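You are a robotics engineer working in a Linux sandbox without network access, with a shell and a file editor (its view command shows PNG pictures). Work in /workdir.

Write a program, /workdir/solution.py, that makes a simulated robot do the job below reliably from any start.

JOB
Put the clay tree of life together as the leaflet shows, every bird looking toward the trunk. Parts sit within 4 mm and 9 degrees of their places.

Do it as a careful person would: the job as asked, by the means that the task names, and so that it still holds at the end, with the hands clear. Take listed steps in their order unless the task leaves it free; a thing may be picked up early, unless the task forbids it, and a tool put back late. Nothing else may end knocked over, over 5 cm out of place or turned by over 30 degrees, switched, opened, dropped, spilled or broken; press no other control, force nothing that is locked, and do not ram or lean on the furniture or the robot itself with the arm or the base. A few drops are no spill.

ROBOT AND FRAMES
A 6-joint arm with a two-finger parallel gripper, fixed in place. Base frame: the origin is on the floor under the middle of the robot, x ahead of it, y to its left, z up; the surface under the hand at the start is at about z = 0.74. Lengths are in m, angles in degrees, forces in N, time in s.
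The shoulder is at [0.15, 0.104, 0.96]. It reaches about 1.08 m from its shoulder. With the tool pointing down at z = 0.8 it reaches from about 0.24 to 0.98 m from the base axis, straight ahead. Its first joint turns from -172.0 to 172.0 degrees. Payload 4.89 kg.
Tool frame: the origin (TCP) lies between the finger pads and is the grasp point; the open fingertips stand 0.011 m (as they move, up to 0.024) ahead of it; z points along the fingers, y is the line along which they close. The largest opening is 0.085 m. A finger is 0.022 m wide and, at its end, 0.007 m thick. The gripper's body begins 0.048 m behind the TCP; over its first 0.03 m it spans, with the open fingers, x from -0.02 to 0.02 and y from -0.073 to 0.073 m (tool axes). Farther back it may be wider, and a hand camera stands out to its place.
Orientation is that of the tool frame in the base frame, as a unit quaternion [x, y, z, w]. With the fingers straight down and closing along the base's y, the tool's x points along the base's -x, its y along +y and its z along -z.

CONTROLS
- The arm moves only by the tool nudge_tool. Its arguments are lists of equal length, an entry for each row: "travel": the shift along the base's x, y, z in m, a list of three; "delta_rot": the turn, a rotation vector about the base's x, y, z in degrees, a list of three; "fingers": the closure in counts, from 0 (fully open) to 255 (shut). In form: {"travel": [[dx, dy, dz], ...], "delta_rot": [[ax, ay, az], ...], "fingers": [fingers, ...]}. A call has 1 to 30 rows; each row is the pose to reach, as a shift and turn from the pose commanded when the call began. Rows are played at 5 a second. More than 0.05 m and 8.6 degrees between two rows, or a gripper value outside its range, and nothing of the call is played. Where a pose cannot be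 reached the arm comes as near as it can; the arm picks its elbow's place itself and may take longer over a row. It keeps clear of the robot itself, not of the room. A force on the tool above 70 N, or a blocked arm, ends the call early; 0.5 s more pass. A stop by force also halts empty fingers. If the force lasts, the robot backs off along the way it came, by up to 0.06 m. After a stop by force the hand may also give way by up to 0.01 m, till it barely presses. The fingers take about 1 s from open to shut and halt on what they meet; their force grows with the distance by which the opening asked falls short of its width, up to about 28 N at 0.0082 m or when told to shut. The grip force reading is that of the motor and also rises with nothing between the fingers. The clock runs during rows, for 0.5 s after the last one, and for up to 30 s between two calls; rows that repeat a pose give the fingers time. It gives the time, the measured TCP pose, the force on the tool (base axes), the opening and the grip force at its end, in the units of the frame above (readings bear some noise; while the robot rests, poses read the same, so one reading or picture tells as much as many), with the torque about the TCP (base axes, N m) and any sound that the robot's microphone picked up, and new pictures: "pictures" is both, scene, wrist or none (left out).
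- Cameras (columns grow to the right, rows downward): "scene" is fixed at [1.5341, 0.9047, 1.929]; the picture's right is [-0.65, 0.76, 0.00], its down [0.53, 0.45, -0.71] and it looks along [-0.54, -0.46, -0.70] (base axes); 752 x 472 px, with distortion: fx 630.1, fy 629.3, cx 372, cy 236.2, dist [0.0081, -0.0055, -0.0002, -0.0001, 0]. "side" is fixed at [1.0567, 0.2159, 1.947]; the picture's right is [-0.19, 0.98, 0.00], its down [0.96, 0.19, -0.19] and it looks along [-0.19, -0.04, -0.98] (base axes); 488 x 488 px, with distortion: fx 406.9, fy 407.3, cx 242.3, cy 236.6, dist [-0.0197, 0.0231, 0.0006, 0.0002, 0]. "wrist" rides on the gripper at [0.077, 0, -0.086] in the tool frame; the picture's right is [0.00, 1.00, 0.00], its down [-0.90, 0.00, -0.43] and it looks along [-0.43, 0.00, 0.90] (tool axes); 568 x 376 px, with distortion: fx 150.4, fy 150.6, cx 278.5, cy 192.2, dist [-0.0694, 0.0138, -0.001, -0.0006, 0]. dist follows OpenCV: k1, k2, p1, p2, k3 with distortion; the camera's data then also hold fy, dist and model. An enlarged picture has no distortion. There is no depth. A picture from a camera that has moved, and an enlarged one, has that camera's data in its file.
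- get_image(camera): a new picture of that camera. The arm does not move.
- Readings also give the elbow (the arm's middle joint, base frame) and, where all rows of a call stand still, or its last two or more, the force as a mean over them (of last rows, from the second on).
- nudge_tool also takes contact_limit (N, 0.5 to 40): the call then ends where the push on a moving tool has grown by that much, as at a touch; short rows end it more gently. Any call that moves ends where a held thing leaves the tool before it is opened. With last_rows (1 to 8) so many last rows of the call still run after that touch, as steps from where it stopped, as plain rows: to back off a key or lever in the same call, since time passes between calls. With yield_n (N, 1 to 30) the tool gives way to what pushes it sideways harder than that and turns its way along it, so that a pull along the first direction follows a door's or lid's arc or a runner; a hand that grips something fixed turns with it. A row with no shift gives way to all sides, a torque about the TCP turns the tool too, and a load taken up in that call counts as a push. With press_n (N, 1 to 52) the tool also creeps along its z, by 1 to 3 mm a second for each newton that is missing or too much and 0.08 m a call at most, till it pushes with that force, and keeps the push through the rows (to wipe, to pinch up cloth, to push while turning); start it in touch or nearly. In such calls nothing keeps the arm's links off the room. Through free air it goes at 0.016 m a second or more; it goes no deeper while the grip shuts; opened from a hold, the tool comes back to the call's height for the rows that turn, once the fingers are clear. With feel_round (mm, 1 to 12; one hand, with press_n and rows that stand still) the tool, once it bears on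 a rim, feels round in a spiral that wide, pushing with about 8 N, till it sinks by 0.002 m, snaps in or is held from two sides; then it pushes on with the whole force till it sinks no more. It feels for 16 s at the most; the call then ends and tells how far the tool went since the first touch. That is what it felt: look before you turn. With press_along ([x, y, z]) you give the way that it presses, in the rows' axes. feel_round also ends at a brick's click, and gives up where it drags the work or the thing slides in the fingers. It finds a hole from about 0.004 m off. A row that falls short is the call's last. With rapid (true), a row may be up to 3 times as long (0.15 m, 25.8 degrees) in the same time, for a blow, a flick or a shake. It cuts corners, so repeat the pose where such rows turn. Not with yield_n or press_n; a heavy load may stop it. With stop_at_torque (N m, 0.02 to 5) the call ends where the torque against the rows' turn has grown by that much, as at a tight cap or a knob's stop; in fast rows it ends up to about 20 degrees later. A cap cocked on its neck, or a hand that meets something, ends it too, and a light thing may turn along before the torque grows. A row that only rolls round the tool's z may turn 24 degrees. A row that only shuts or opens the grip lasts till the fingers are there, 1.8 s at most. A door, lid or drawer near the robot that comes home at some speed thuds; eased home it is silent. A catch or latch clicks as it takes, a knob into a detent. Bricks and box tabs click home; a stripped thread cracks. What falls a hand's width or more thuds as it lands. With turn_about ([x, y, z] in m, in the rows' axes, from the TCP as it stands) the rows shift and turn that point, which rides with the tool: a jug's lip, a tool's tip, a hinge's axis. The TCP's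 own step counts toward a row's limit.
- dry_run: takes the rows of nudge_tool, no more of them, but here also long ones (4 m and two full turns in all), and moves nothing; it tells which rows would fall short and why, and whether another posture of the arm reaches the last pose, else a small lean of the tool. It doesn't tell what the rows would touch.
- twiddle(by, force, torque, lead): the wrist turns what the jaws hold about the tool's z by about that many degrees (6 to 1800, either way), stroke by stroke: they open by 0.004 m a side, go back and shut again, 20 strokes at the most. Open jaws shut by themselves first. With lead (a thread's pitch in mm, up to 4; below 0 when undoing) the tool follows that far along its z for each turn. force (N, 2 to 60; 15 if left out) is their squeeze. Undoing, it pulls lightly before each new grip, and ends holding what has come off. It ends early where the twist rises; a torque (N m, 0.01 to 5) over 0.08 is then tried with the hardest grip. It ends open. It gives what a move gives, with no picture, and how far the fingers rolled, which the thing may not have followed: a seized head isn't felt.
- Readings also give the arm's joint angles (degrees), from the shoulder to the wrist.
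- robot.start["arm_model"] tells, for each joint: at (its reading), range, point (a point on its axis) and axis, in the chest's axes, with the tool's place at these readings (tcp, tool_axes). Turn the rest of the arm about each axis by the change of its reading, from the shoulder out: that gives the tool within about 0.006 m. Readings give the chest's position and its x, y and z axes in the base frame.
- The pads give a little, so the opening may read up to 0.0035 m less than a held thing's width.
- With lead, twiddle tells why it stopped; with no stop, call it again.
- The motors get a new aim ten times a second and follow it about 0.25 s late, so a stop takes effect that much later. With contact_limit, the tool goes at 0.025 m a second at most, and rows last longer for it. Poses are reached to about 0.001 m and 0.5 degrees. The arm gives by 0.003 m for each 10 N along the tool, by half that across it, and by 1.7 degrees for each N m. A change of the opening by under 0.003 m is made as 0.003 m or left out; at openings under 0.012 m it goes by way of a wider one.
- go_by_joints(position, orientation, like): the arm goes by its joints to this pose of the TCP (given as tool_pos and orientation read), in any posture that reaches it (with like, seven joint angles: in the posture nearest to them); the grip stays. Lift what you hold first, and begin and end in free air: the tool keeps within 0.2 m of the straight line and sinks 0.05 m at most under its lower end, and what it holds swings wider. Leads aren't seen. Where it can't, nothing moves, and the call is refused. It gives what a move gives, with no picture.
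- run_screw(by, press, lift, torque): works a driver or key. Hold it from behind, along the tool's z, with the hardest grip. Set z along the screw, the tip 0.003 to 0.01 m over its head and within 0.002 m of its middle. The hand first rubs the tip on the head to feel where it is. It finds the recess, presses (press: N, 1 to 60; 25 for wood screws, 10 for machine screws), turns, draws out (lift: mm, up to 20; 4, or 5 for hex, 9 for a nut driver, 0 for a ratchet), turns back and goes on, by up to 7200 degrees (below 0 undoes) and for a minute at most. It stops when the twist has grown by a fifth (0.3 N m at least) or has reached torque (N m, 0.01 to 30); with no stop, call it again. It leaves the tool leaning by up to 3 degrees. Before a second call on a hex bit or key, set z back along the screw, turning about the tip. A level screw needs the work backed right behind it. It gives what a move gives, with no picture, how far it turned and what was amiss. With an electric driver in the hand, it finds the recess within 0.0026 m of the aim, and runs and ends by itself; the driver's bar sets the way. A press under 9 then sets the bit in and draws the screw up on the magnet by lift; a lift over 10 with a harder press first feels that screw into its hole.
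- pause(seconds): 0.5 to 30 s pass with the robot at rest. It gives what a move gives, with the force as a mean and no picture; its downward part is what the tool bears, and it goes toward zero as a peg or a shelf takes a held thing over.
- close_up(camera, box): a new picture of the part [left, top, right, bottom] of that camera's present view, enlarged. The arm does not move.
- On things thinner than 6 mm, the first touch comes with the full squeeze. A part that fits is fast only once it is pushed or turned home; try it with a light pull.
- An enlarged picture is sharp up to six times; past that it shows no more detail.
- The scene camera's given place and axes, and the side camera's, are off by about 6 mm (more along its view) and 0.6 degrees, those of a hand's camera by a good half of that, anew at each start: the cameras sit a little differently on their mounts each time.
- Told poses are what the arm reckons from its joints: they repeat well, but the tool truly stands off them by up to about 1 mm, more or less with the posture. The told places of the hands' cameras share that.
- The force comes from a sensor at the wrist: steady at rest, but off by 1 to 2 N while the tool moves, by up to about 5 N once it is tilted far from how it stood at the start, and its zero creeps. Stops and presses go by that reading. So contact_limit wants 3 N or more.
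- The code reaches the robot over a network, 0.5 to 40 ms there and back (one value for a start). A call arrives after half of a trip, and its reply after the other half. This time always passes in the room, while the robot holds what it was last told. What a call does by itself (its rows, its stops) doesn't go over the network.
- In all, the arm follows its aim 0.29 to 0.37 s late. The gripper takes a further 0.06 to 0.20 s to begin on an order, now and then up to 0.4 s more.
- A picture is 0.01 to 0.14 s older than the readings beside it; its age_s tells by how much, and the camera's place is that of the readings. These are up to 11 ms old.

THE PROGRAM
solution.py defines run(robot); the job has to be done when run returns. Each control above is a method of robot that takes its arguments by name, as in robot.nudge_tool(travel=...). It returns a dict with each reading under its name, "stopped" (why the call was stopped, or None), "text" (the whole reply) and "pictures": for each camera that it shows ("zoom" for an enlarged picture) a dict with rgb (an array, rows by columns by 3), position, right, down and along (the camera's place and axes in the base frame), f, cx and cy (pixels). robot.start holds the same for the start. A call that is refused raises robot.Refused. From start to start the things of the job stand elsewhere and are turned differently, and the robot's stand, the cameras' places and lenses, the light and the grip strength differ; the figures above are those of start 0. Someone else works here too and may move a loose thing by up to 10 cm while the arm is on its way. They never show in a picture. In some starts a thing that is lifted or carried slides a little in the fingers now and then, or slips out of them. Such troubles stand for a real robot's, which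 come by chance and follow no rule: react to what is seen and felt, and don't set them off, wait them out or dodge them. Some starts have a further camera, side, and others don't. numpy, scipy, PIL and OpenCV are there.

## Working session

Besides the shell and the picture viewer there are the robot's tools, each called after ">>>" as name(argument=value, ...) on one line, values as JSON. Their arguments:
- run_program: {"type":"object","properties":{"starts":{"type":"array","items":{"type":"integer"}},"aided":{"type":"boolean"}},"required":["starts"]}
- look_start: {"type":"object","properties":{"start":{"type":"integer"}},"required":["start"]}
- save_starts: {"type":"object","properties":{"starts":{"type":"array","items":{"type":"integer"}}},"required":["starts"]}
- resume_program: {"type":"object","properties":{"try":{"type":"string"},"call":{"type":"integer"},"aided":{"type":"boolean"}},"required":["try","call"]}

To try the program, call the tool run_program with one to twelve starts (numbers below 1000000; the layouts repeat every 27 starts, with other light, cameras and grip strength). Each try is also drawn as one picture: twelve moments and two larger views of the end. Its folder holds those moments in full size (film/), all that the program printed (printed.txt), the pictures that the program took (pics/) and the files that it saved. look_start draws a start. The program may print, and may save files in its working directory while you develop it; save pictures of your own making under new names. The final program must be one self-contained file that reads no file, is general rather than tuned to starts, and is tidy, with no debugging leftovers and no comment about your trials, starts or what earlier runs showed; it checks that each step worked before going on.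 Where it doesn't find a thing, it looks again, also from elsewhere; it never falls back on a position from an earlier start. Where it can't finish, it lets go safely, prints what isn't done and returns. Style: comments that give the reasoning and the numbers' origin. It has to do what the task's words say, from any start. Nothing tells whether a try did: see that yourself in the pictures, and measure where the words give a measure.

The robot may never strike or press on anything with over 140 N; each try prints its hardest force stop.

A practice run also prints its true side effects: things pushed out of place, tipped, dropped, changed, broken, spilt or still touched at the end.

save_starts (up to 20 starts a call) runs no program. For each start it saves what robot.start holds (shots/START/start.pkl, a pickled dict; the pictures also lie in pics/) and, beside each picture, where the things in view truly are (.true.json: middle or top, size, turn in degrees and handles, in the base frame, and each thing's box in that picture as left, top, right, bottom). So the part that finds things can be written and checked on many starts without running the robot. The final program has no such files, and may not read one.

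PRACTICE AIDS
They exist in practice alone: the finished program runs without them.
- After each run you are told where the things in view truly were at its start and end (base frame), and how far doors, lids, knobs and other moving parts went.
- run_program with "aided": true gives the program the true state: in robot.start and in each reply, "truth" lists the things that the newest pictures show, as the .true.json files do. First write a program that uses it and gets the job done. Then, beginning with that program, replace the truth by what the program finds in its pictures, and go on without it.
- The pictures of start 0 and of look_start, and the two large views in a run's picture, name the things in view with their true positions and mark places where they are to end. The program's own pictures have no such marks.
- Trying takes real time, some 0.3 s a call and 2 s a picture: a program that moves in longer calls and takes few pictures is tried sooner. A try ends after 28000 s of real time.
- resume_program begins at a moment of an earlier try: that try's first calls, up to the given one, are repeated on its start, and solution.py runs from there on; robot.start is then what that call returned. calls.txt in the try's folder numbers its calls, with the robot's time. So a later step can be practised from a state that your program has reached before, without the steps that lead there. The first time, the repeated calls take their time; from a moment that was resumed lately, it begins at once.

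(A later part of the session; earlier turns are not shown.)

>>> run_program(starts=[10,35,27,29,30,37,38,39,40,41,42,43])

```text
start 10: the program ran to its end; ended at 777 s after 394 calls; force stops 0; side effects: none; picture: runs/026_start10/film.png
truly, at the start (base frame, m): tree foot middle [0.678, 0.125, 0.781], turned 90.0 degrees; short trunk piece middle [0.814, 0.252, 0.783], turned 72.0 degrees; long bough middle [0.596, -0.13, 0.775], turned 90.0 degrees; clay flower middle [0.538, -0.107, 0.762], turned -2.0 degrees; clay bird middle [0.839, -0.092, 0.772], turned 63.0 degrees; candle cup middle [0.827, 0.306, 0.767], turned 0.0 degrees; short candle middle [0.803, 0.08, 0.785], turned 90.0 degrees; clay flower middle [0.765, -0.203, 0.774], turned -177.0 degrees; clay bird middle [0.77, -0.151, 0.772], turned 12.0 degrees; candle cup middle [0.801, 0.41, 0.767], turned 79.0 degrees; short candle middle [0.803, 0.17, 0.785], turned 90.0 degrees; tall trunk piece middle [0.75, 0.005, 0.791], turned -120.0 degrees; short bough middle [0.596, 0.35, 0.775], turned 90.0 degrees; clay flower middle [0.658, 0.376, 0.774], turned 36.0 degrees; clay bird middle [0.791, 0.365, 0.772], turned 168.0 degrees; clay flower middle [0.619, 0.491, 0.774], turned 76.0 degrees
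truly, at the end (base frame, m): tree foot middle [0.678, 0.125, 0.781], turned 90.0 degrees; short trunk piece middle [0.678, 0.125, 0.825], turned 90.0 degrees; long bough middle [0.678, 0.125, 0.862], turned 90.0 degrees; clay flower middle [0.678, 0.173, 0.885], turned -90.0 degrees; clay bird middle [0.678, 0.033, 0.883], turned 90.0 degrees; candle cup middle [0.678, 0.26, 0.878], turned -7.0 degrees; short candle middle [0.677, -0.01, 0.911], turned 95.0 degrees; clay flower middle [0.678, 0.077, 0.885], turned -90.0 degrees; clay bird middle [0.678, 0.217, 0.883], turned -90.0 degrees; candle cup middle [0.677, -0.01, 0.878], turned 130.0 degrees; short candle middle [0.678, 0.26, 0.911], turned 126.0 degrees; tall trunk piece middle [0.678, 0.125, 0.908], turned -91.0 degrees; short bough middle [0.678, 0.125, 0.954], turned 90.0 degrees; clay flower middle [0.678, 0.078, 0.977], turned 90.0 degrees; clay bird middle [0.678, 0.215, 0.975], turned -90.0 degrees; clay flower middle [0.678, 0.17, 0.977], turned -90.0 degrees
The tree is complete.

start 35: the program ran to its end; ended at 1071 s after 545 calls; force stops 0; side effects: none; picture: runs/026_start35/film.png
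truly, at the start (base frame, m): tree foot middle [0.741, 0.181, 0.781], turned 91.0 degrees; short trunk piece middle [0.76, 0.015, 0.783], turned 143.0 degrees; long bough middle [0.663, -0.076, 0.775], turned 91.0 degrees; clay flower middle [0.924, -0.004, 0.774], turned 146.0 degrees; clay bird middle [0.858, -0.069, 0.772], turned 70.0 degrees; candle cup middle [0.625, 0.218, 0.767], turned -30.0 degrees; short candle middle [0.866, 0.137, 0.785], turned 91.0 degrees; clay flower middle [0.777, -0.105, 0.774], turned -144.0 degrees; clay bird middle [0.833, -0.144, 0.772], turned -65.0 degrees; candle cup middle [0.877, 0.35, 0.767], turned -12.0 degrees; short candle middle [0.865, 0.227, 0.785], turned 91.0 degrees; tall trunk piece middle [0.937, 0.202, 0.791], turned 160.0 degrees; short bough middle [0.649, 0.505, 0.775], turned 178.0 degrees; clay flower middle [0.897, 0.413, 0.774], turned 109.0 degrees; clay bird middle [0.921, 0.295, 0.772], turned 136.0 degrees; clay flower middle [0.731, 0.312, 0.774], turned 134.0 degrees
truly, at the end (base frame, m): tree foot middle [0.741, 0.181, 0.781], turned 91.0 degrees; short trunk piece middle [0.741, 0.181, 0.825], turned 91.0 degrees; long bough middle [0.741, 0.181, 0.862], turned 91.0 degrees; clay flower middle [0.74, 0.229, 0.885], turned 91.0 degrees; clay bird middle [0.743, 0.088, 0.883], turned 91.0 degrees; candle cup middle [0.745, 0.045, 0.878], turned 57.0 degrees; short candle middle [0.745, 0.045, 0.911], turned 96.0 degrees; clay flower middle [0.742, 0.132, 0.885], turned -89.0 degrees; clay bird middle [0.739, 0.273, 0.883], turned -89.0 degrees; candle cup middle [0.737, 0.316, 0.878], turned -71.0 degrees; short candle middle [0.737, 0.316, 0.911], turned 148.0 degrees; tall trunk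 piece middle [0.741, 0.181, 0.908], turned 91.0 degrees; short bough middle [0.741, 0.181, 0.954], turned 91.0 degrees; clay flower middle [0.74, 0.227, 0.977], turned 91.0 degrees; clay bird middle [0.743, 0.091, 0.975], turned 91.0 degrees; clay flower middle [0.742, 0.135, 0.977], turned -89.0 degrees
Looking again: the short trunk is no longer where it was.
The tree is complete.

start 27: the program ran to its end; ended at 930 s after 472 calls; force stops 0; side effects: none; picture: runs/026_start27/film.png
truly, at the start (base frame, m): tree foot middle [0.726, 0.271, 0.781], turned 90.0 degrees; short trunk piece middle [0.851, 0.07, 0.783], turned -49.0 degrees; long bough middle [0.643, 0.016, 0.775], turned 90.0 degrees; clay flower middle [0.908, 0.015, 0.774], turned -125.0 degrees; clay bird middle [0.911, 0.079, 0.772], turned 135.0 degrees; candle cup middle [0.772, 0.101, 0.767], turned 11.0 degrees; short candle middle [0.851, 0.225, 0.785], turned 90.0 degrees; clay flower middle [0.737, -0.052, 0.774], turned -139.0 degrees; clay bird middle [0.781, -0.03, 0.772], turned -86.0 degrees; candle cup middle [0.788, 0.412, 0.767], turned -31.0 degrees; short candle middle [0.851, 0.315, 0.785], turned 90.0 degrees; tall trunk piece middle [0.897, 0.339, 0.791], turned 104.0 degrees; short bough middle [0.644, 0.496, 0.775], turned 90.0 degrees; clay flower middle [0.853, 0.608, 0.774], turned 7.0 degrees; clay bird middle [0.616, 0.296, 0.772], turned -85.0 degrees; clay flower middle [0.761, 0.644, 0.774], turned 163.0 degrees
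truly, at the end (base frame, m): tree foot middle [0.726, 0.271, 0.781], turned 90.0 degrees; short trunk piece middle [0.726, 0.271, 0.825], turned -90.0 degrees; long bough middle [0.726, 0.271, 0.862], turned 90.0 degrees; clay flower middle [0.725, 0.223, 0.885], turned -90.0 degrees; clay bird middle [0.725, 0.179, 0.883], turned 90.0 degrees; candle cup middle [0.725, 0.136, 0.878], turned 106.0 degrees; short candle middle [0.725, 0.135, 0.911], turned 104.0 degrees; clay flower middle [0.726, 0.319, 0.885], turned -90.0 degrees; clay bird middle [0.727, 0.363, 0.883], turned -90.0 degrees; candle cup middle [0.727, 0.406, 0.878], turned -109.0 degrees; short candle middle [0.727, 0.407, 0.911], turned 106.0 degrees; tall trunk piece middle [0.726, 0.271, 0.908], turned 89.0 degrees; short bough middle [0.726, 0.271, 0.954], turned 89.0 degrees; clay flower middle [0.725, 0.225, 0.977], turned 89.0 degrees; clay bird middle [0.724, 0.181, 0.975], turned 89.0 degrees; clay flower middle [0.727, 0.317, 0.977], turned 89.0 degrees
The tree is complete.

start 29: the program ran to its end; ended at 1006 s after 524 calls; force stops 0; side effects: none; picture: runs/026_start29/film.png
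truly, at the start (base frame, m): tree foot middle [0.628, 0.275, 0.781], turned 90.0 degrees; short trunk piece middle [0.783, 0.078, 0.783], turned 23.0 degrees; long bough middle [0.546, 0.02, 0.775], turned 90.0 degrees; clay flower middle [0.791, 0.305, 0.774], turned 177.0 degrees; clay bird middle [0.746, 0.137, 0.772], turned -78.0 degrees; candle cup middle [0.871, 0.215, 0.754], turned 78.0 degrees; short candle middle [0.753, 0.23, 0.785], turned 90.0 degrees; clay flower middle [0.743, -0.089, 0.774], turned 71.0 degrees; clay bird middle [0.637, 0.005, 0.772], turned -110.0 degrees; candle cup middle [0.809, 0.378, 0.767], turned -159.0 degrees; short candle middle [0.753, 0.32, 0.785], turned 90.0 degrees; tall trunk piece middle [0.673, 0.112, 0.791], turned -158.0 degrees; short bough middle [0.572, 0.574, 0.775], turned -82.0 degrees; clay flower middle [0.802, 0.558, 0.774], turned -17.0 degrees; clay bird middle [0.659, 0.475, 0.772], turned 169.0 degrees; clay flower middle [0.771, 0.438, 0.774], turned -2.0 degrees
truly, at the end (base frame, m): tree foot middle [0.628, 0.275, 0.781], turned 90.0 degrees; short trunk piece middle [0.628, 0.275, 0.825], turned 90.0 degrees; long bough middle [0.628, 0.275, 0.862], turned 90.0 degrees; clay flower middle [0.629, 0.322, 0.885], turned 90.0 degrees; clay bird middle [0.628, 0.182, 0.883], turned 90.0 degrees; candle cup middle [0.63, 0.41, 0.878], turned -60.0 degrees; short candle middle [0.627, 0.14, 0.911], turned 97.0 degrees; clay flower middle [0.628, 0.227, 0.885], turned 89.0 degrees; clay bird middle [0.629, 0.367, 0.883], turned -90.0 degrees; candle cup middle [0.627, 0.14, 0.878], turned -95.0 degrees; short candle middle [0.63, 0.41, 0.911], turned 107.0 degrees; tall trunk piece middle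 [0.629, 0.275, 0.908], turned -89.0 degrees; short bough middle [0.629, 0.275, 0.954], turned -90.0 degrees; clay flower middle [0.629, 0.32, 0.977], turned 90.0 degrees; clay bird middle [0.629, 0.365, 0.975], turned -90.0 degrees; clay flower middle [0.629, 0.229, 0.977], turned 90.0 degrees
Looking again: what looked like the cup is not.
Looking again: the cup was not found.
Looking again: the short bough is no longer where it was.
The tree is complete.

start 30: the program ran to its end; ended at 866 s after 437 calls; force stops 0; side effects: none; picture: runs/026_start30/film.png
truly, at the start (base frame, m): tree foot middle [0.652, 0.228, 0.781], turned 174.0 degrees; short trunk piece middle [0.769, 0.04, 0.783], turned 3.0 degrees; long bough middle [0.546, -0.039, 0.775], turned 88.0 degrees; clay flower middle [0.609, 0.118, 0.774], turned -178.0 degrees; clay bird middle [0.789, -0.02, 0.772], turned 24.0 degrees; candle cup middle [0.811, 0.203, 0.767], turned -17.0 degrees; short candle middle [0.76, 0.164, 0.785], turned 88.0 degrees; clay flower middle [0.74, -0.146, 0.774], turned 77.0 degrees; clay bird middle [0.677, -0.14, 0.772], turned 76.0 degrees; candle cup middle [0.544, 0.414, 0.767], turned -143.0 degrees; short candle middle [0.762, 0.254, 0.785], turned 88.0 degrees; tall trunk piece middle [0.663, 0.064, 0.791], turned 74.0 degrees; short bough middle [0.541, 0.567, 0.775], turned 79.0 degrees; clay flower middle [0.811, 0.325, 0.774], turned 169.0 degrees; clay bird middle [0.797, 0.38, 0.772], turned -7.0 degrees; clay flower middle [0.708, 0.494, 0.774], turned -65.0 degrees
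truly, at the end (base frame, m): tree foot middle [0.652, 0.228, 0.781], turned 174.0 degrees; short trunk piece middle [0.651, 0.228, 0.825], turned -6.0 degrees; long bough middle [0.652, 0.228, 0.862], turned 173.0 degrees; clay flower middle [0.699, 0.222, 0.885], turned -6.0 degrees; clay bird middle [0.56, 0.239, 0.883], turned -7.0 degrees; candle cup middle [0.786, 0.212, 0.878], turned 132.0 degrees; short candle middle [0.786, 0.212, 0.911], turned -153.0 degrees; clay flower middle [0.604, 0.234, 0.885], turned 174.0 degrees; clay bird middle [0.743, 0.217, 0.883], turned 173.0 degrees; candle cup middle [0.518, 0.244, 0.878], turned -170.0 degrees; short candle middle [0.518, 0.244, 0.911], turned -149.0 degrees; tall trunk piece middle [0.652, 0.228, 0.908], turned 173.0 degrees; short bough middle [0.652, 0.228, 0.954], turned -7.0 degrees; clay flower middle [0.698, 0.222, 0.977], turned 173.0 degrees; clay bird middle [0.563, 0.24, 0.975], turned -8.0 degrees; clay flower middle [0.607, 0.234, 0.977], turned 173.0 degrees
Looking again: there is no free way for the hand.
The tree is complete.

start 37: the program ran to its end; ended at 877 s after 447 calls; force stops 0; side effects: none; picture: runs/026_start37/film.png
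truly, at the start (base frame, m): tree foot middle [0.678, 0.125, 0.781], turned 90.0 degrees; short trunk piece middle [0.814, 0.252, 0.783], turned 72.0 degrees; long bough middle [0.596, -0.13, 0.775], turned 90.0 degrees; clay flower middle [0.538, -0.107, 0.762], turned -2.0 degrees; clay bird middle [0.839, -0.092, 0.772], turned 63.0 degrees; candle cup middle [0.827, 0.306, 0.767], turned 0.0 degrees; short candle middle [0.803, 0.08, 0.785], turned 90.0 degrees; clay flower middle [0.765, -0.203, 0.774], turned -177.0 degrees; clay bird middle [0.77, -0.151, 0.772], turned 12.0 degrees; candle cup middle [0.801, 0.41, 0.767], turned 79.0 degrees; short candle middle [0.803, 0.17, 0.785], turned 90.0 degrees; tall trunk piece middle [0.75, 0.005, 0.791], turned -120.0 degrees; short bough middle [0.596, 0.35, 0.775], turned 90.0 degrees; clay flower middle [0.658, 0.376, 0.774], turned 36.0 degrees; clay bird middle [0.791, 0.365, 0.772], turned 168.0 degrees; clay flower middle [0.619, 0.491, 0.774], turned 76.0 degrees
truly, at the end (base frame, m): tree foot middle [0.678, 0.125, 0.781], turned 90.0 degrees; short trunk piece middle [0.678, 0.125, 0.825], turned 90.0 degrees; long bough middle [0.677, 0.125, 0.862], turned 90.0 degrees; clay flower middle [0.678, 0.173, 0.885], turned -90.0 degrees; clay bird middle [0.677, 0.033, 0.883], turned 89.0 degrees; candle cup middle [0.679, 0.26, 0.878], turned -100.0 degrees; short candle middle [0.676, -0.01, 0.911], turned 97.0 degrees; clay flower middle [0.677, 0.077, 0.885], turned -91.0 degrees; clay bird middle [0.678, 0.217, 0.883], turned -91.0 degrees; candle cup middle [0.676, -0.01, 0.878], turned 122.0 degrees; short candle middle [0.679, 0.26, 0.911], turned 131.0 degrees; tall trunk piece middle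 [0.677, 0.125, 0.908], turned -90.0 degrees; short bough middle [0.677, 0.125, 0.954], turned 90.0 degrees; clay flower middle [0.677, 0.079, 0.977], turned 91.0 degrees; clay bird middle [0.677, 0.215, 0.975], turned -90.0 degrees; clay flower middle [0.677, 0.171, 0.977], turned -89.0 degrees
Looking again: a move was stopped: stopped in row 9: the held thing left the tool; the commanded pose is now the measured one.
Looking again: a move was stopped: stopped in row 12: the held thing left the tool; the commanded pose is now the measured one.
The tree is complete.

start 38: the program ran to its end; ended at 874 s after 458 calls; force stops 0; side effects: none; picture: runs/026_start38/film.png
truly, at the start (base frame, m): tree foot middle [0.535, 0.434, 0.781], turned 136.0 degrees; short trunk piece middle [0.878, 0.336, 0.783], turned 172.0 degrees; long bough middle [0.663, 0.199, 0.775], turned 136.0 degrees; clay flower middle [0.769, 0.434, 0.774], turned 109.0 degrees; clay bird middle [0.749, 0.491, 0.772], turned -173.0 degrees; candle cup middle [0.684, 0.317, 0.767], turned -117.0 degrees; short candle middle [0.654, 0.493, 0.785], turned 136.0 degrees; clay flower middle [0.773, 0.247, 0.774], turned -151.0 degrees; clay bird middle [0.786, 0.171, 0.772], turned 46.0 degrees; candle cup middle [0.737, 0.38, 0.767], turned 148.0 degrees; short candle middle [0.589, 0.556, 0.785], turned 136.0 degrees; tall trunk piece middle [0.631, 0.582, 0.791], turned -105.0 degrees; short bough middle [0.332, 0.506, 0.775], turned 154.0 degrees; clay flower middle [0.487, 0.548, 0.774], turned -47.0 degrees; clay bird middle [0.57, 0.623, 0.772], turned -60.0 degrees; clay flower middle [0.194, 0.671, 0.774], turned 61.0 degrees
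truly, at the end (base frame, m): tree foot middle [0.535, 0.434, 0.781], turned 136.0 degrees; short trunk piece middle [0.535, 0.434, 0.825], turned 136.0 degrees; long bough middle [0.535, 0.434, 0.862], turned 136.0 degrees; clay flower middle [0.5, 0.468, 0.885], turned 137.0 degrees; clay bird middle [0.468, 0.498, 0.883], turned -44.0 degrees; candle cup middle [0.632, 0.34, 0.878], turned -94.0 degrees; short candle middle [0.633, 0.34, 0.911], turned 107.0 degrees; clay flower middle [0.569, 0.401, 0.885], turned -44.0 degrees; clay bird middle [0.601, 0.37, 0.883], turned 136.0 degrees; candle cup middle [0.438, 0.527, 0.878], turned 65.0 degrees; short candle middle [0.438, 0.527, 0.911], turned -120.0 degrees; tall trunk piece middle [0.535, 0.434, 0.908], turned -44.0 degrees; short bough middle [0.535, 0.434, 0.954], turned 136.0 degrees; clay flower middle [0.568, 0.402, 0.977], turned -44.0 degrees; clay bird middle [0.47, 0.497, 0.975], turned -44.0 degrees; clay flower middle [0.502, 0.467, 0.977], turned -44.0 degrees
Looking again: the short trunk is no longer where it was.
The tree is complete.

start 39: the program ran to its end; ended at 1078 s after 518 calls; force stops 0; side effects: none; picture: runs/026_start39/film.png
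truly, at the start (base frame, m): tree foot middle [0.737, 0.267, 0.781], turned 90.0 degrees; short trunk piece middle [0.917, 0.33, 0.783], turned 27.0 degrees; long bough middle [0.654, 0.012, 0.775], turned 90.0 degrees; clay flower middle [0.711, 0.019, 0.774], turned -87.0 degrees; clay bird middle [0.803, 0.026, 0.772], turned -74.0 degrees; candle cup middle [0.898, 0.136, 0.767], turned 117.0 degrees; short candle middle [0.862, 0.222, 0.785], turned 90.0 degrees; clay flower middle [0.791, -0.107, 0.774], turned -90.0 degrees; clay bird middle [0.851, -0.027, 0.772], turned 132.0 degrees; candle cup middle [0.847, 0.563, 0.767], turned -106.0 degrees; short candle middle [0.862, 0.312, 0.785], turned 90.0 degrees; tall trunk piece middle [0.874, 0.504, 0.791], turned -41.0 degrees; short bough middle [0.644, 0.577, 0.775], turned -143.0 degrees; clay flower middle [0.833, 0.635, 0.774], turned -105.0 degrees; clay bird middle [0.881, 0.396, 0.772], turned -120.0 degrees; clay flower middle [0.797, 0.542, 0.774], turned -170.0 degrees
truly, at the end (base frame, m): tree foot middle [0.737, 0.267, 0.781], turned 90.0 degrees; short trunk piece middle [0.736, 0.267, 0.825], turned 90.0 degrees; long bough middle [0.737, 0.267, 0.862], turned 90.0 degrees; clay flower middle [0.737, 0.219, 0.885], turned -90.0 degrees; clay bird middle [0.737, 0.359, 0.883], turned -90.0 degrees; candle cup middle [0.736, 0.131, 0.878], turned -177.0 degrees; short candle middle [0.737, 0.131, 0.911], turned 112.0 degrees; clay flower middle [0.737, 0.315, 0.885], turned -90.0 degrees; clay bird middle [0.737, 0.174, 0.883], turned 90.0 degrees; candle cup middle [0.737, 0.402, 0.878], turned -20.0 degrees; short candle middle [0.737, 0.402, 0.911], turned -143.0 degrees; tall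 trunk piece middle [0.737, 0.267, 0.908], turned -90.0 degrees; short bough middle [0.737, 0.267, 0.954], turned -90.0 degrees; clay flower middle [0.737, 0.313, 0.977], turned 90.0 degrees; clay bird middle [0.738, 0.357, 0.975], turned -90.0 degrees; clay flower middle [0.737, 0.221, 0.977], turned -90.0 degrees
The tree is complete.

start 40: the program ran to its end; ended at 847 s after 417 calls; force stops 0; side effects: none; picture: runs/026_start40/film.png
truly, at the start (base frame, m): tree foot middle [0.628, 0.225, 0.781], turned 90.0 degrees; short trunk piece middle [0.653, 0.051, 0.783], turned -113.0 degrees; long bough middle [0.546, -0.03, 0.775], turned 90.0 degrees; clay flower middle [0.798, 0.01, 0.774], turned 0.0 degrees; clay bird middle [0.847, 0.158, 0.76], turned 74.0 degrees; candle cup middle [0.774, 0.112, 0.767], turned 66.0 degrees; short candle middle [0.753, 0.18, 0.785], turned 90.0 degrees; clay flower middle [0.66, -0.131, 0.774], turned -41.0 degrees; clay bird middle [0.747, -0.059, 0.772], turned -126.0 degrees; candle cup middle [0.831, 0.241, 0.767], turned 25.0 degrees; short candle middle [0.753, 0.27, 0.785], turned 90.0 degrees; tall trunk piece middle [0.527, 0.398, 0.791], turned 97.0 degrees; short bough middle [0.654, 0.667, 0.768], turned 10.0 degrees; clay flower middle [0.783, 0.366, 0.774], turned 73.0 degrees; clay bird middle [0.588, 0.42, 0.772], turned 175.0 degrees; clay flower middle [0.685, 0.515, 0.774], turned 167.0 degrees
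truly, at the end (base frame, m): tree foot middle [0.628, 0.225, 0.781], turned 90.0 degrees; short trunk piece middle [0.628, 0.225, 0.825], turned -90.0 degrees; long bough middle [0.628, 0.224, 0.862], turned 89.0 degrees; clay flower middle [0.627, 0.176, 0.885], turned 89.0 degrees; clay bird middle [0.629, 0.317, 0.883], turned -91.0 degrees; candle cup middle [0.626, 0.089, 0.878], turned 161.0 degrees; short candle middle [0.626, 0.089, 0.911], turned 117.0 degrees; clay flower middle [0.628, 0.272, 0.885], turned -91.0 degrees; clay bird middle [0.626, 0.132, 0.883], turned 89.0 degrees; candle cup middle [0.63, 0.36, 0.878], turned -61.0 degrees; short candle middle [0.63, 0.36, 0.911], turned 95.0 degrees; tall trunk piece middle [0.628, 0.225, 0.908], turned 89.0 degrees; short bough middle [0.628, 0.225, 0.954], turned 89.0 degrees; clay flower middle [0.627, 0.179, 0.977], turned 89.0 degrees; clay bird middle [0.63, 0.315, 0.975], turned -91.0 degrees; clay flower middle [0.628, 0.271, 0.977], turned 90.0 degrees
The tree is complete.

start 41: the program ran to its end; ended at 775 s after 385 calls; force stops 0; side effects: none; picture: runs/026_start41/film.png
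truly, at the start (base frame, m): tree foot middle [0.636, 0.218, 0.781], turned 89.0 degrees; short trunk piece middle [0.783, 0.355, 0.783], turned 29.0 degrees; long bough middle [0.547, -0.035, 0.775], turned 89.0 degrees; clay flower middle [0.706, 0.079, 0.774], turned -25.0 degrees; clay bird middle [0.814, 0.245, 0.772], turned 132.0 degrees; candle cup middle [0.764, 0.422, 0.767], turned -65.0 degrees; short candle middle [0.759, 0.17, 0.785], turned 89.0 degrees; clay flower middle [0.758, -0.109, 0.774], turned 56.0 degrees; clay bird middle [0.624, -0.058, 0.772], turned -144.0 degrees; candle cup middle [0.736, 0.029, 0.767], turned 132.0 degrees; short candle middle [0.762, 0.26, 0.785], turned 89.0 degrees; tall trunk piece middle [0.77, 0.508, 0.791], turned 153.0 degrees; short bough middle [0.551, 0.557, 0.775], turned 42.0 degrees; clay flower middle [0.714, 0.334, 0.774], turned 19.0 degrees; clay bird middle [0.818, 0.167, 0.772], turned -134.0 degrees; clay flower middle [0.623, 0.39, 0.774], turned -115.0 degrees
truly, at the end (base frame, m): tree foot middle [0.636, 0.218, 0.781], turned 89.0 degrees; short trunk piece middle [0.636, 0.218, 0.825], turned 88.0 degrees; long bough middle [0.636, 0.218, 0.862], turned 88.0 degrees; clay flower middle [0.637, 0.266, 0.885], turned 88.0 degrees; clay bird middle [0.633, 0.126, 0.883], turned 88.0 degrees; candle cup middle [0.64, 0.353, 0.878], turned -145.0 degrees; short candle middle [0.632, 0.083, 0.911], turned 112.0 degrees; clay flower middle [0.635, 0.17, 0.885], turned 88.0 degrees; clay bird middle [0.638, 0.31, 0.883], turned -91.0 degrees; candle cup middle [0.632, 0.083, 0.878], turned -171.0 degrees; short candle middle [0.64, 0.352, 0.911], turned 119.0 degrees; tall trunk piece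 middle [0.636, 0.218, 0.908], turned 88.0 degrees; short bough middle [0.636, 0.217, 0.954], turned 88.0 degrees; clay flower middle [0.634, 0.172, 0.977], turned 88.0 degrees; clay bird middle [0.634, 0.127, 0.975], turned 88.0 degrees; clay flower middle [0.637, 0.263, 0.977], turned 88.0 degrees
The tree is complete.

start 42: the program ran to its end; ended at 727 s after 386 calls; force stops 0; side effects: none; picture: runs/026_start42/film.png
truly, at the start (base frame, m): tree foot middle [0.64, 0.269, 0.781], turned 89.0 degrees; short trunk piece middle [0.704, 0.072, 0.783], turned -111.0 degrees; long bough middle [0.552, 0.016, 0.775], turned 89.0 degrees; clay flower middle [0.814, 0.055, 0.774], turned 2.0 degrees; clay bird middle [0.518, 0.243, 0.772], turned -92.0 degrees; candle cup middle [0.601, 0.085, 0.767], turned 91.0 degrees; short candle middle [0.764, 0.221, 0.785], turned 89.0 degrees; clay flower middle [0.672, -0.032, 0.774], turned 78.0 degrees; clay bird middle [0.67, -0.096, 0.772], turned 72.0 degrees; candle cup middle [0.799, 0.48, 0.767], turned 146.0 degrees; short candle middle [0.766, 0.311, 0.785], turned 89.0 degrees; tall trunk piece middle [0.563, 0.649, 0.791], turned -70.0 degrees; short bough middle [0.564, 0.496, 0.775], turned 89.0 degrees; clay flower middle [0.824, 0.267, 0.774], turned 45.0 degrees; clay bird middle [0.72, 0.385, 0.772], turned 55.0 degrees; clay flower middle [0.783, 0.386, 0.774], turned -157.0 degrees
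truly, at the end (base frame, m): tree foot middle [0.64, 0.269, 0.781], turned 89.0 degrees; short trunk piece middle [0.64, 0.269, 0.825], turned -92.0 degrees; long bough middle [0.64, 0.269, 0.862], turned 89.0 degrees; clay flower middle [0.639, 0.221, 0.885], turned 89.0 degrees; clay bird middle [0.642, 0.361, 0.883], turned -91.0 degrees; candle cup middle [0.637, 0.133, 0.878], turned 169.0 degrees; short candle middle [0.637, 0.133, 0.911], turned 104.0 degrees; clay flower middle [0.641, 0.317, 0.885], turned 89.0 degrees; clay bird middle [0.638, 0.177, 0.883], turned 88.0 degrees; candle cup middle [0.643, 0.404, 0.878], turned 67.0 degrees; short candle middle [0.643, 0.404, 0.911], turned 105.0 degrees; tall trunk piece middle [0.64, 0.269, 0.908], turned -91.0 degrees; short bough middle [0.64, 0.269, 0.954], turned 89.0 degrees; clay flower middle [0.639, 0.223, 0.977], turned 89.0 degrees; clay bird middle [0.642, 0.359, 0.975], turned -91.0 degrees; clay flower middle [0.641, 0.315, 0.977], turned 89.0 degrees
The tree is complete.

start 43: the program ran to its end; ended at 879 s after 443 calls; force stops 0; side effects: none; picture: runs/026_start43/film.png
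truly, at the start (base frame, m): tree foot middle [0.685, 0.217, 0.781], turned 90.0 degrees; short trunk piece middle [0.794, 0.081, 0.783], turned -75.0 degrees; long bough middle [0.602, -0.037, 0.775], turned 90.0 degrees; clay flower middle [0.695, -0.019, 0.774], turned 24.0 degrees; clay bird middle [0.799, 0.005, 0.772], turned -114.0 degrees; candle cup middle [0.858, 0.071, 0.767], turned 47.0 degrees; short candle middle [0.81, 0.172, 0.785], turned 90.0 degrees; clay flower middle [0.8, -0.089, 0.774], turned -72.0 degrees; clay bird middle [0.754, -0.132, 0.772], turned 95.0 degrees; candle cup middle [0.607, 0.331, 0.767], turned 52.0 degrees; short candle middle [0.81, 0.262, 0.785], turned 90.0 degrees; tall trunk piece middle [0.869, 0.268, 0.791], turned 26.0 degrees; short bough middle [0.589, 0.546, 0.775], turned 79.0 degrees; clay flower middle [0.843, 0.473, 0.774], turned -129.0 degrees; clay bird middle [0.682, 0.364, 0.772], turned -81.0 degrees; clay flower middle [0.661, 0.43, 0.774], turned -52.0 degrees
truly, at the end (base frame, m): tree foot middle [0.685, 0.217, 0.781], turned 90.0 degrees; short trunk piece middle [0.685, 0.217, 0.825], turned -90.0 degrees; long bough middle [0.685, 0.217, 0.862], turned 90.0 degrees; clay flower middle [0.685, 0.17, 0.885], turned 90.0 degrees; clay bird middle [0.686, 0.309, 0.883], turned -90.0 degrees; candle cup middle [0.684, 0.082, 0.878], turned 143.0 degrees; short candle middle [0.684, 0.082, 0.911], turned 101.0 degrees; clay flower middle [0.685, 0.265, 0.885], turned -90.0 degrees; clay bird middle [0.684, 0.125, 0.883], turned 89.0 degrees; candle cup middle [0.686, 0.352, 0.878], turned -48.0 degrees; short candle middle [0.686, 0.352, 0.911], turned 112.0 degrees; tall trunk piece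 middle [0.685, 0.218, 0.908], turned 90.0 degrees; short bough middle [0.685, 0.217, 0.954], turned 90.0 degrees; clay flower middle [0.685, 0.263, 0.977], turned 90.0 degrees; clay bird middle [0.684, 0.127, 0.975], turned 89.0 degrees; clay flower middle [0.685, 0.171, 0.977], turned 90.0 degrees
Looking again: the cup does not sit right.
The tree is complete.
```

```bash
cd /workdir/runs; ls 026_start43; for s in 35 29 30 37 38 43; do echo "=== $s"; grep -n -B5 -A6 "Looking again" 026_start$s/log.txt | cut -c1-230; done
```

```text
calls.txt
film
film.png
log.txt
pics
printed.txt
solution.py
views.pkl
=== 35
31-[ 249]    feel from (-0.1,-0.4,9.9) to (0.1,-0.0,4.6) F(-1.0,2.0,0.0) stopped in row 13: the force on the tool changed by as much 
32-[ 253]    confirm v28 (0.2,0.0,0.1)(0.1,0.1,-0.2) [1.25, 0.79] 
33-[ 253] TAKE short trunk at (0.760,0.015,0.783) tilt 0 cost 0.1 az 165 pitch 0 w 34 manner 0 way 90 to (0.741,0.181,0.795)
34-[ 258]    confirm v29 (0.1,-0.4,0.3)(-0.0,0.1,0.8) [1.0, 0.71] 
35-[ 263]    near v30 0.00/481 (0.1,0.3,-0.0)(-0.2,0.1,0.0)
36:[ 266] >> Looking again: the short trunk is no longer where it was.
37-[ 289] AUDIT v36 []  []
38-[ 289] survey v36  MISSING []
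39-[ 289] TAKE short trunk at (0.773,0.070,0.783) tilt 0 cost 0.1 az 180 pitch 0 w 34 manner 0 way 90 to (0.741,0.181,0.795)
40-[ 304]    confirm v37 (0.2,-0.4,0.1)(-0.0,0.1,-0.1) [0.95, 0.66] 
41-[ 314]    shut 33.9 F(-0.5,0.7,1.0)
42-[ 314]    near v38 0.69/465 (-0.3,0.2,-0.5)(0.1,-0.0,-0.1)
=== 29
1-[  39] calib v8 True corr (1.5,0.1,-3.3)(-0.1,0.3,-0.3) foot (0.6279,0.2744,0.7513) 89.9 ['0.94/600', '1.00/600', '0.97/600', '1.00/600', '0.92/599']
2-[  39] survey v8 cup(0.871,0.214,0.753)88? MISSING []
3-[  76] inspect v10 cup (0.0,-0.0,0.0)(-0.0,0.0,0.0) tilt 88 what looked like the cup is not
4:[  76] >> Looking again: what looked like the cup is not.
5-[ 141] survey v26  MISSING ['cup']
6-[ 141] TAKE short trunk at (0.783,0.077,0.782) tilt 0 cost 0.1 az 0 pitch 0 w 34 manner 0 way 90 to (0.628,0.274,0.793)
7-[ 149]    confirm v27 (0.1,-0.2,0.2)(0.0,0.1,0.8) [1.12, 0.86] 
8-[ 159]    shut 34.0 F(-0.4,0.6,-0.4)
9-[ 159]    near v28 0.86/468 (0.3,-0.0,-0.5)(-0.0,0.1,-0.1)
10-[ 166]    load v29 (-0.1,-0.6,-0.0)(0.2,0.0,-0.4) 0.99/462 0.99/457 0.99/457 w 34.0
--
70-[ 397]    feel from (0.1,-0.4,14.7) to (-0.0,0.2,0.5) F(-0.2,-0.5,0.0) 
71-[ 397]    is_on v56 True gap -0.5 0.83/111 0.36/159
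72-[ 397]    straighten 0.1mm -0.02 -> -0.02 
73-[ 401]    refit cup v57 0.92/559 moved (-0.3,-0.1,0.5)(0.1,-0.0,-0.3) off (-0.4,-0.1,-0.0)(-0.0,-0.0,-0.2) twist -0.6
74-[ 401] >> Placed the cup.
75:[ 401] >> Looking again: the cup was not found.
76-[ 425] AUDIT v63 [] pink flow 0.98/492 0.4mm 0.5d; pink flow 1.00/480 0.5mm 0.2d; blue bird 0.86/464 0.3mm 0.0d; blue bird 0.89/432 0.4mm 0.5d; cup 0.97/814 0.2mm 0.2d ['twist -0.4']
77-[ 425] survey v63 cup(0.870,0.214,0.753)91? MISSING []
78-[ 443] inspect v65 cup (0.7,-0.7,0.7)(-1.3,0.6,20.7) tilt 90 
79-[ 443] TAKE cup at (0.871,0.214,0.753) tilt 90 cost 0.0 az 270 pitch -90 w 28 manner 0 way 102 to (0.753,0.117,0.765)
80-[ 450]    confirm v66 (0.2,-0.2,0.1)(-0.0,-0.2,-0.0) [1.1] 
81-[ 461]    shut 27.1 F(-0.5,-0.2,0.7)
--
112-[ 618]    refit tall trunk v84 0.76/446 moved (-0.2,-0.1,0.1)(0.0,0.1,-0.0) off (0.1,0.0,-0.0)(-0.0,-0.0,-0.1) twist -0.5
113-[ 618] >> Placed the tall trunk.
114-[ 618] TAKE short bough at (0.572,0.573,0.775) tilt 0 cost 0.1 az 0 pitch 0 w 12 manner 0 way 90 to (0.629,0.274,0.930)
115-[ 622]    confirm v85 (0.3,-0.6,0.2)(-0.0,0.0,-0.1) [1.11] 
116-[ 628]    near v86 0.06/449 (-0.6,-0.1,-0.0)(-0.1,-0.2,-0.2)
117:[ 632] >> Looking again: the short bough is no longer where it was.
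118-[ 656] AUDIT v92 [] pink flow 0.98/457 0.3mm 0.4d; pink flow 0.98/443 0.4mm 0.3d; blue bird 0.86/421 0.1mm 0.2d; blue bird 0.88/400 0.2mm 0.4d; cup 0.97/761 0.2mm 0.0d; cup 0.97/674 0.5mm 0.4d ['twist -0.5']
119-[ 656] survey v92  MISSING []
120-[ 656] TAKE short bough at (0.588,0.505,0.775) tilt 0 cost 3.2 az 330 pitch 20 w 36 manner 0 way 105 to (0.629,0.274,0.930)
121-[ 690]    confirm v93 (-0.2,-0.4,-0.5)(-0.0,-0.1,-0.1) [1.21] 
122-[ 701]    shut 36.1 F(-1.2,0.6,0.7)
123-[ 701]    near v94 0.90/360 (0.2,0.2,0.1)(0.2,0.0,-0.0)
=== 30
165-[ 748]    is_on v84 True gap -0.7 0.91/370 0.27/345
166-[ 748]    straighten 0.7mm -0.31 -> -0.31 
167-[ 752]    refit candle v85 0.45/229 moved (0.8,-0.2,0.7)(-0.1,-0.1,0.0) off (0.3,-0.1,0.0)(0.0,0.0,0.0) twist -1.2
168-[ 752] >> Placed the candle.
169-[ 752] TAKE candle at (0.763,0.253,0.785) tilt 0 cost 1.5 az 75 pitch 30 w 14 manner 0 way 90 to (0.517,0.244,0.879)
170:[ 752] >> Looking again: there is no free way for the hand.
171-[ 786] AUDIT v91 [] pink flow 0.99/317 1.7mm 0.4d; pink flow 0.99/313 1.3mm 0.8d; blue bird 0.83/296 1.8mm 0.8d; blue bird 0.85/297 1.2mm 0.9d; cup 0.95/502 1.3mm 0.9d; orange fl 0.99/443 0.6mm 0.7d; orange fl 0.97/438 0.8mm 0
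172-[ 786] survey v91  MISSING []
173-[ 786] TAKE candle at (0.763,0.253,0.785) tilt 0 cost 1.5 az 75 pitch 30 w 14 manner 0 way 90 to (0.518,0.244,0.879)
174-[ 796]    confirm v92 (5.7,3.5,0.2)(0.8,-5.1,33.5) [0.99] 
175-[ 796] TAKE candle at (0.767,0.254,0.786) tilt 5 cost 2.1 az 45 pitch 30 w 14 manner 0 way 90 to (0.518,0.244,0.879)
176-[ 803]    confirm v93 (0.4,-2.5,-0.0)(-3.0,-1.2,12.4) [1.16] 
=== 37
4-[  87] inspect v12 white bird (-0.5,0.3,-0.2)(0.1,-0.0,1.6) tilt 0 
5-[  87] TAKE short trunk at (0.814,0.252,0.783) tilt 0 cost 0.0 az 285 pitch 0 w 34 manner 0 way 90 to (0.678,0.125,0.794)
6-[  94]    confirm v13 (-0.1,-0.4,-0.0)(-0.0,-0.1,-1.4) [1.12, 0.89] 
7-[ 104]    shut 33.6 F(0.3,0.0,0.8)
8-[ 104]    near v14 0.83/465 (0.1,-0.1,-0.5)(-0.0,0.1,-0.2)
9:[ 106] >> Looking again: a move was stopped: stopped in row 9: the held thing left the tool; the commanded pose is now the measured one.
10-[ 107]    shut 0.0 F(0.6,0.2,0.3)
11-[ 130] AUDIT v20 []  []
12-[ 130] survey v20  MISSING []
13-[ 130] TAKE short trunk at (0.814,0.243,0.783) tilt 0 cost 0.0 az 270 pitch 0 w 34 manner 0 way 90 to (0.678,0.125,0.794)
14-[ 144]    confirm v21 (-0.3,0.4,0.1)(-0.0,-0.0,-1.0) [1.09, 0.86] 
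15-[ 155]    shut 34.0 F(0.2,0.3,0.8)
16-[ 155]    near v22 0.79/463 (-0.1,-0.2,-0.6)(-0.0,-0.1,-0.1)
17:[ 158] >> Looking again: a move was stopped: stopped in row 12: the held thing left the tool; the commanded pose is now the measured one.
18-[ 159]    shut 0.0 F(0.4,0.3,-0.3)
19-[ 182] AUDIT v28 []  []
20-[ 182] survey v28  MISSING []
21-[ 182] TAKE short trunk at (0.814,0.246,0.783) tilt 0 cost 0.0 az 270 pitch 0 w 34 manner 0 way 90 to (0.678,0.125,0.794)
22-[ 197]    confirm v29 (-0.4,0.3,0.1)(-0.0,-0.0,-2.1) [1.12, 0.85] 
23-[ 207]    shut 34.0 F(0.4,-0.3,0.5)
=== 38
9-[ 142]    feel from (0.3,0.2,9.6) to (0.2,0.4,5.9) F(0.1,0.6,0.4) stopped in row 11: the force on the tool changed by as much 
10-[ 146]    confirm v20 (0.2,0.3,-0.0)(0.1,-0.0,0.1) [1.32, 0.56] 
11-[ 146] TAKE short trunk at (0.879,0.336,0.783) tilt 0 cost 0.4 az 180 pitch 0 w 12 manner 0 way 90 to (0.535,0.434,0.794)
12-[ 153]    confirm v21 (0.2,0.1,0.1)(-0.0,0.0,2.3) [1.06, 0.82] 
13-[ 159]    near v22 0.00/465 (-0.1,-0.1,0.1)(0.1,-0.1,-0.0)
14:[ 163] >> Looking again: the short trunk is no longer where it was.
15-[ 186] AUDIT v28 []  []
16-[ 186] survey v28 short trunk(0.893,0.283,0.783)0? MISSING []
17-[ 201] inspect v30 short trunk (-0.5,-0.0,-0.0)(0.0,0.0,0.2) tilt 0 
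18-[ 201] TAKE short trunk at (0.893,0.283,0.783) tilt 0 cost 0.1 az 210 pitch 0 w 34 manner 0 way 90 to (0.535,0.434,0.794)
19-[ 207]    confirm v31 (0.3,-0.3,0.2)(-0.1,-0.0,0.3) [1.1, 0.86] 
20-[ 217]    shut 33.6 F(-0.4,0.2,0.0)
=== 43
84-[ 411]    refit long bough v46 0.78/169 seat moved (0.4,0.5,-0.0)(0.0,-0.0,-0.1) twist 0.3
85-[ 420]    feel from (-0.3,0.0,15.4) to (-0.1,0.5,0.5) F(-0.5,1.1,0.8) 
86-[ 420]    is_on v47 True gap -0.5 0.90/92 0.28/154
87-[ 420]    straighten 1.2mm 0.51 -> 0.51 
88-[ 424]    refit cup v48 0.93/520 moved (0.5,-4.7,0.5)(-0.2,0.1,-7.0) off (-0.2,-4.7,-0.0)(0.0,-0.0,-6.9) twist -6.6
89:[ 424] >> Looking again: the cup does not sit right.
90-[ 448] AUDIT v54 [] pink flow 1.00/504 0.5mm 0.3d; pink flow 0.99/471 0.4mm 0.3d; blue bird 0.84/470 0.4mm 0.3d; blue bird 0.91/436 0.4mm 0.2d; cup 0.94/814 0.5mm 0.2d; cup 0.97/728 0.1mm 0.1d ['twist 2.4']
91-[ 448] survey v54  MISSING []
92-[ 469] AUDIT v56 [] pink flow 0.98/497 0.5mm 0.5d; pink flow 0.99/474 0.5mm 0.4d; blue bird 0.85/472 0.6mm 1.0d; blue bird 0.90/438 0.5mm 0.7d; cup 0.92/816 0.3mm 0.5d; cup 0.95/728 0.5mm 0.8d ['twist 2.4']
93-[ 474]    refit cup v57 0.91/541 moved (-0.1,-0.1,0.0)(0.0,-0.0,-0.1) off (0.2,0.3,-0.0)(0.0,0.0,-0.6) twist 1.8
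94-[ 482]    shut 27.9 F(-0.2,0.6,0.1)
95-[ 482]    near v58 0.92/558 (0.3,0.1,-0.4)(0.0,-0.1,0.1)
```

```bash
cd /workdir/dev; export OMP_NUM_THREADS=1 OPENBLAS_NUM_THREADS=1; python t_end.py 026; cat t_end.py; grep -h "TEXT" ../runs/026_*/log.txt | cut -c1-200
```

```text
from rv import *
from rv import _c
L=[]
for d in sorted(glob.glob(f'/workdir/runs/{sys.argv[1]}_start*'),key=lambda s:int(s.split('start')[1])):
    run=os.path.basename(d); rv(run,0); v=rv(run,-1); sc=v.scene()
    box=v.project(apply(sc.foot.place,cube(Z*0.16,(0.16,0.03,0.135)))); lo=np.maximum(box.min(0),0).astype(int); hi=box.max(0).astype(int)
    im=v.rgb[lo[1]:hi[1],lo[0]:hi[0]]; L.append(dict(rgb=cv2.resize(im,(480,320),interpolation=cv2.INTER_CUBIC),name=run)); _c.clear()
im=np.zeros((320*((len(L)+3)//4),480*4,3),np.uint8)
for i,l in enumerate(L):
    cv2.putText(l['rgb'],l['name'],(4,14),0,0.5,(255,255,0),1); im[i//4*320:i//4*320+320,i%4*480:i%4*480+480]=l['rgb']
cv2.imwrite('/tmp/m.png',im[...,::-1])
```

```bash
cd /workdir/runs; sed -n 150,200p 026_start30/log.txt | cut -c1-420; echo; sed -n 75,112p 026_start43/log.txt | cut -c1-300
```

```text
[ 674]    confirm v77 (-0.1,0.4,-0.3)(0.0,-0.0,-0.1) [1.39, 0.48] 
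[ 685]    shut 14.1 F(-0.5,-0.4,0.0)
[ 685]    near v78 0.99/573 (-0.2,-0.2,-0.3)(-0.0,0.0,-0.1)
[ 692]    load v79 (0.7,0.1,-0.0)(-0.5,-0.6,-0.2) 0.91/446 0.91/434 0.91/440 w 14.1
[ 692]    refit short bough v79 0.79/177 seat moved (0.1,-0.7,-0.0)(0.0,0.0,-0.1) twist -1.1
[ 702]    feel from (0.3,0.0,20.0) to (0.2,-0.2,1.1) F(-0.7,0.2,1.4) 
[ 705]    refit sun v80 0.86/536 moved (0.1,0.1,-0.1)(0.1,0.0,0.1) off (-0.1,-0.2,-0.0)(0.0,0.0,-180.0) twist -1.1
[ 705] >> Placed the sun.
[ 705] TAKE candle at (0.760,0.164,0.786) tilt 0 cost 0.5 az 75 pitch -10 w 14 manner 0 way 90 to (0.785,0.212,0.878)
[ 717]    confirm v81 (-0.3,-0.2,0.0)(-0.4,0.1,-7.9) [1.42] 
[ 727]    shut 13.6 F(0.0,-0.1,0.2)
[ 727]    near v82 0.73/233 (0.1,-0.2,-0.1)(-0.2,-0.0,0.0)
[ 738]    load v83 (0.3,0.0,1.8)(1.8,-0.6,1.2) 0.84/241 0.83/240 0.85/231 w 13.6
[ 738]    refit cup v83 0.95/536 seat moved (-0.2,-0.1,0.1)(0.0,-0.0,-0.3) twist -1.2
[ 748]    feel from (0.0,0.0,18.0) to (0.2,0.0,0.3) F(0.4,0.1,0.8) 
[ 748]    is_on v84 True gap -0.7 0.91/370 0.27/345
[ 748]    straighten 0.7mm -0.31 -> -0.31 
[ 752]    refit candle v85 0.45/229 moved (0.8,-0.2,0.7)(-0.1,-0.1,0.0) off (0.3,-0.1,0.0)(0.0,0.0,0.0) twist -1.2
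[ 752] >> Placed the candle.
[ 752] TAKE candle at (0.763,0.253,0.785) tilt 0 cost 1.5 az 75 pitch 30 w 14 manner 0 way 90 to (0.517,0.244,0.879)
[ 752] >> Looking again: there is no free way for the hand.
[ 786] AUDIT v91 [] pink flow 0.99/317 1.7mm 0.4d; pink flow 0.99/313 1.3mm 0.8d; blue bird 0.83/296 1.8mm 0.8d; blue bird 0.85/297 1.2mm 0.9d; cup 0.95/502 1.3mm 0.9d; orange fl 0.99/443 0.6mm 0.7d; orange fl 0.97/438 0.8mm 0.3d; white bir 0.89/383 0.7mm 0.6d; white bir 0.90/383 0.7mm 0.8d; sun 0.95/751 0.6mm 0.0d; candle 0.86/243 2.6mm 1.0d ['twist -0.5', 'twist -1.0']
[ 786] survey v91  MISSING []
[ 786] TAKE candle at (0.763,0.253,0.785) tilt 0 cost 1.5 az 75 pitch 30 w 14 manner 0 way 90 to (0.518,0.244,0.879)
[ 796]    confirm v92 (5.7,3.5,0.2)(0.8,-5.1,33.5) [0.99] 
[ 796] TAKE candle at (0.767,0.254,0.786) tilt 5 cost 2.1 az 45 pitch 30 w 14 manner 0 way 90 to (0.518,0.244,0.879)
[ 803]    confirm v93 (0.4,-2.5,-0.0)(-3.0,-1.2,12.4) [1.16] 
[ 803] TAKE candle at (0.766,0.253,0.785) tilt 7 cost 2.2 az 30 pitch 30 w 14 manner 0 way 90 to (0.518,0.244,0.879)
[ 810]    confirm v94 (0.0,1.5,2.3)(1.6,-0.3,-3.1) [1.21] 
[ 820]    shut 14.4 F(-3.6,1.2,-0.8)
[ 820]    near v95 0.80/124 (0.2,-0.6,0.5)(-0.1,-0.3,0.1)
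[ 830]    load v96 (-4.2,0.0,3.3)(0.7,3.3,5.5) 0.70/262 0.59/300 0.85/279 w 14.4
[ 830]    refit cup v96 0.99/370 seat moved (-0.4,-0.4,0.0)(0.0,-0.0,0.5) twist -1.7
[ 839]    feel from (0.2,-0.0,18.1) to (-0.2,0.4,0.4) F(-0.7,-1.8,1.3) 
[ 839]    is_on v97 True gap -0.6 0.00/0 1.00/24
[ 839]    straighten 0.6mm -0.26 -> -0.26 
[ 843]    refit candle v98 0.82/145 moved (0.3,0.2,0.6)(0.1,-0.1,0.1) off (-0.3,0.4,-0.0)(-0.0,0.0,0.4) twist -1.3
[ 843] >> Placed the candle.
[ 862] AUDIT v100 [] pink flow 0.98/316 1.5mm 0.6d; pink flow 0.99/316 1.5mm 0.8d; blue bird 0.82/292 1.5mm 0.6d; blue bird 0.85/285 1.4mm 0.6d; orange fl 0.98/443 0.7mm 0.6d; orange fl 0.97/433 1.0mm 0.7d; white bir 0.90/382 0.8mm 0.3d; white bir 0.89/383 0.9mm 0.4d; sun 0.92/748 0.6mm 0.0d; candle 0.76/247 1.4mm 0.7d; candle 0.87/244 1.5mm 0.9d ['twist -0.4', 'twist -1.0']
[ 862] >> The tree is complete.
[ 866] cpu 98.473633789

[ 385]    is_on v42 True gap -0.7 0.96/90 0.24/153
[ 385]    straighten 0.2mm 0.07 -> 0.07 
[ 389]    refit cup v43 0.92/557 moved (-0.4,-0.1,0.7)(0.0,-0.1,0.2) off (-0.3,0.1,-0.0)(0.0,-0.0,0.4) twist 0.8
[ 389] >> Placed the cup.
[ 389] TAKE cup at (0.607,0.330,0.767) tilt 0 cost 0.1 az 0 pitch 0 w 28 manner 0 way 90 to (0.684,0.352,0.863)
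[ 393]    confirm v44 (0.1,0.2,0.0)(-0.0,-0.1,0.4) [1.37] 
[ 404]    shut 27.9 F(-0.2,0.6,0.6)
[ 404]    near v45 0.96/555 (0.3,-0.1,-0.4)(0.0,-0.0,0.0)
[ 411]    load v46 (-0.1,-0.0,-0.0)(-0.1,-0.1,-0.2) 0.82/494 0.81/498 0.81/492 w 27.9
[ 411]    refit long bough v46 0.78/169 seat moved (0.4,0.5,-0.0)(0.0,-0.0,-0.1) twist 0.3
[ 420]    feel from (-0.3,0.0,15.4) to (-0.1,0.5,0.5) F(-0.5,1.1,0.8) 
[ 420]    is_on v47 True gap -0.5 0.90/92 0.28/154
[ 420]    straighten 1.2mm 0.51 -> 0.51 
[ 424]    refit cup v48 0.93/520 moved (0.5,-4.7,0.5)(-0.2,0.1,-7.0) off (-0.2,-4.7,-0.0)(0.0,-0.0,-6.9) twist -6.6
[ 424] >> Looking again: the cup does not sit right.
[ 448] AUDIT v54 [] pink flow 1.00/504 0.5mm 0.3d; pink flow 0.99/471 0.4mm 0.3d; blue bird 0.84/470 0.4mm 0.3d; blue bird 0.91/436 0.4mm 0.2d; cup 0.94/814 0.5mm 0.2d; cup 0.97/728 0.1mm 0.1d ['twist 2.4']
[ 448] survey v54  MISSING []
[ 469] AUDIT v56 [] pink flow 0.98/497 0.5mm 0.5d; pink flow 0.99/474 0.5mm 0.4d; blue bird 0.85/472 0.6mm 1.0d; blue bird 0.90/438 0.5mm 0.7d; cup 0.92/816 0.3mm 0.5d; cup 0.95/728 0.5mm 0.8d ['twist 2.4']
[ 474]    refit cup v57 0.91/541 moved (-0.1,-0.1,0.0)(0.0,-0.0,-0.1) off (0.2,0.3,-0.0)(0.0,0.0,-0.6) twist 1.8
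[ 482]    shut 27.9 F(-0.2,0.6,0.1)
[ 482]    near v58 0.92/558 (0.3,0.1,-0.4)(0.0,-0.1,0.1)
[ 485]    feel from (5.3,0.1,0.2) to (-0.1,0.4,0.1) F(-0.3,0.0,0.3) 
[ 485]    straighten 5.3mm 2.23 -> -0.06 
[ 489] TRUE_UP True
[ 502] AUDIT v60 [] pink flow 0.98/504 0.4mm 0.3d; pink flow 1.00/472 0.3mm 0.3d; blue bird 0.81/461 0.4mm 0.5d; blue bird 0.89/445 0.4mm 0.3d; cup 0.93/817 0.6mm 0.3d; cup 0.98/718 0.2mm 0.1d ['twist 0.0']
[ 502] TAKE tall trunk at (0.870,0.268,0.792) tilt 0 cost 0.1 az 0 pitch 0 w 34 manner 0 way 90 to (0.685,0.217,0.869)
[ 510]    confirm v61 (-1.3,0.7,-0.2)(0.0,0.3,-7.9) [1.12, 0.81] 
[ 521]    shut 34.1 F(-0.4,0.6,0.4)
[ 521]    near v62 0.73/420 (0.3,0.2,-0.2)(-0.0,0.0,0.0)
[ 528]    load v63 (-0.1,0.0,-0.0)(0.5,0.1,0.2) 0.99/449 0.98/446 0.99/447 w 34.1
[ 528]    refit long bough v63 0.77/133 seat moved (-0.0,0.4,0.0)(-0.0,0.0,0.3) twist 0.3
[ 542]    feel from (-0.3,0.1,19.8) to (0.2,0.1,0.9) F(-0.3,0.1,0.5) 
[ 546]    refit tall trunk v64 0.88/454 moved (-0.2,-0.4,0.1)(-0.0,0.1,-0.0) off (0.0,-0.4,-0.0)(0.0,-0.0,-0.1) twist 0.2
[ 546] >> Placed the tall trunk.
[ 546] TAKE short bough at (0.589,0.545,0.776) tilt 0 cost 0.1 az 0 pitch 0 w 12 manner 0 way 90 to (0.685,0.217,0.931)
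[ 549]    confirm v65 (0.3,-0.3,0.1)(-0.0,0.0,-0.1) [1.18] 
[ 559]    shut 12.1 F(-0.7,0.2,0.5)
[ 559]    near v66 0.88/441 (-0.3,0.3,-0.2)(0.0,-0.1,-0.0)
```

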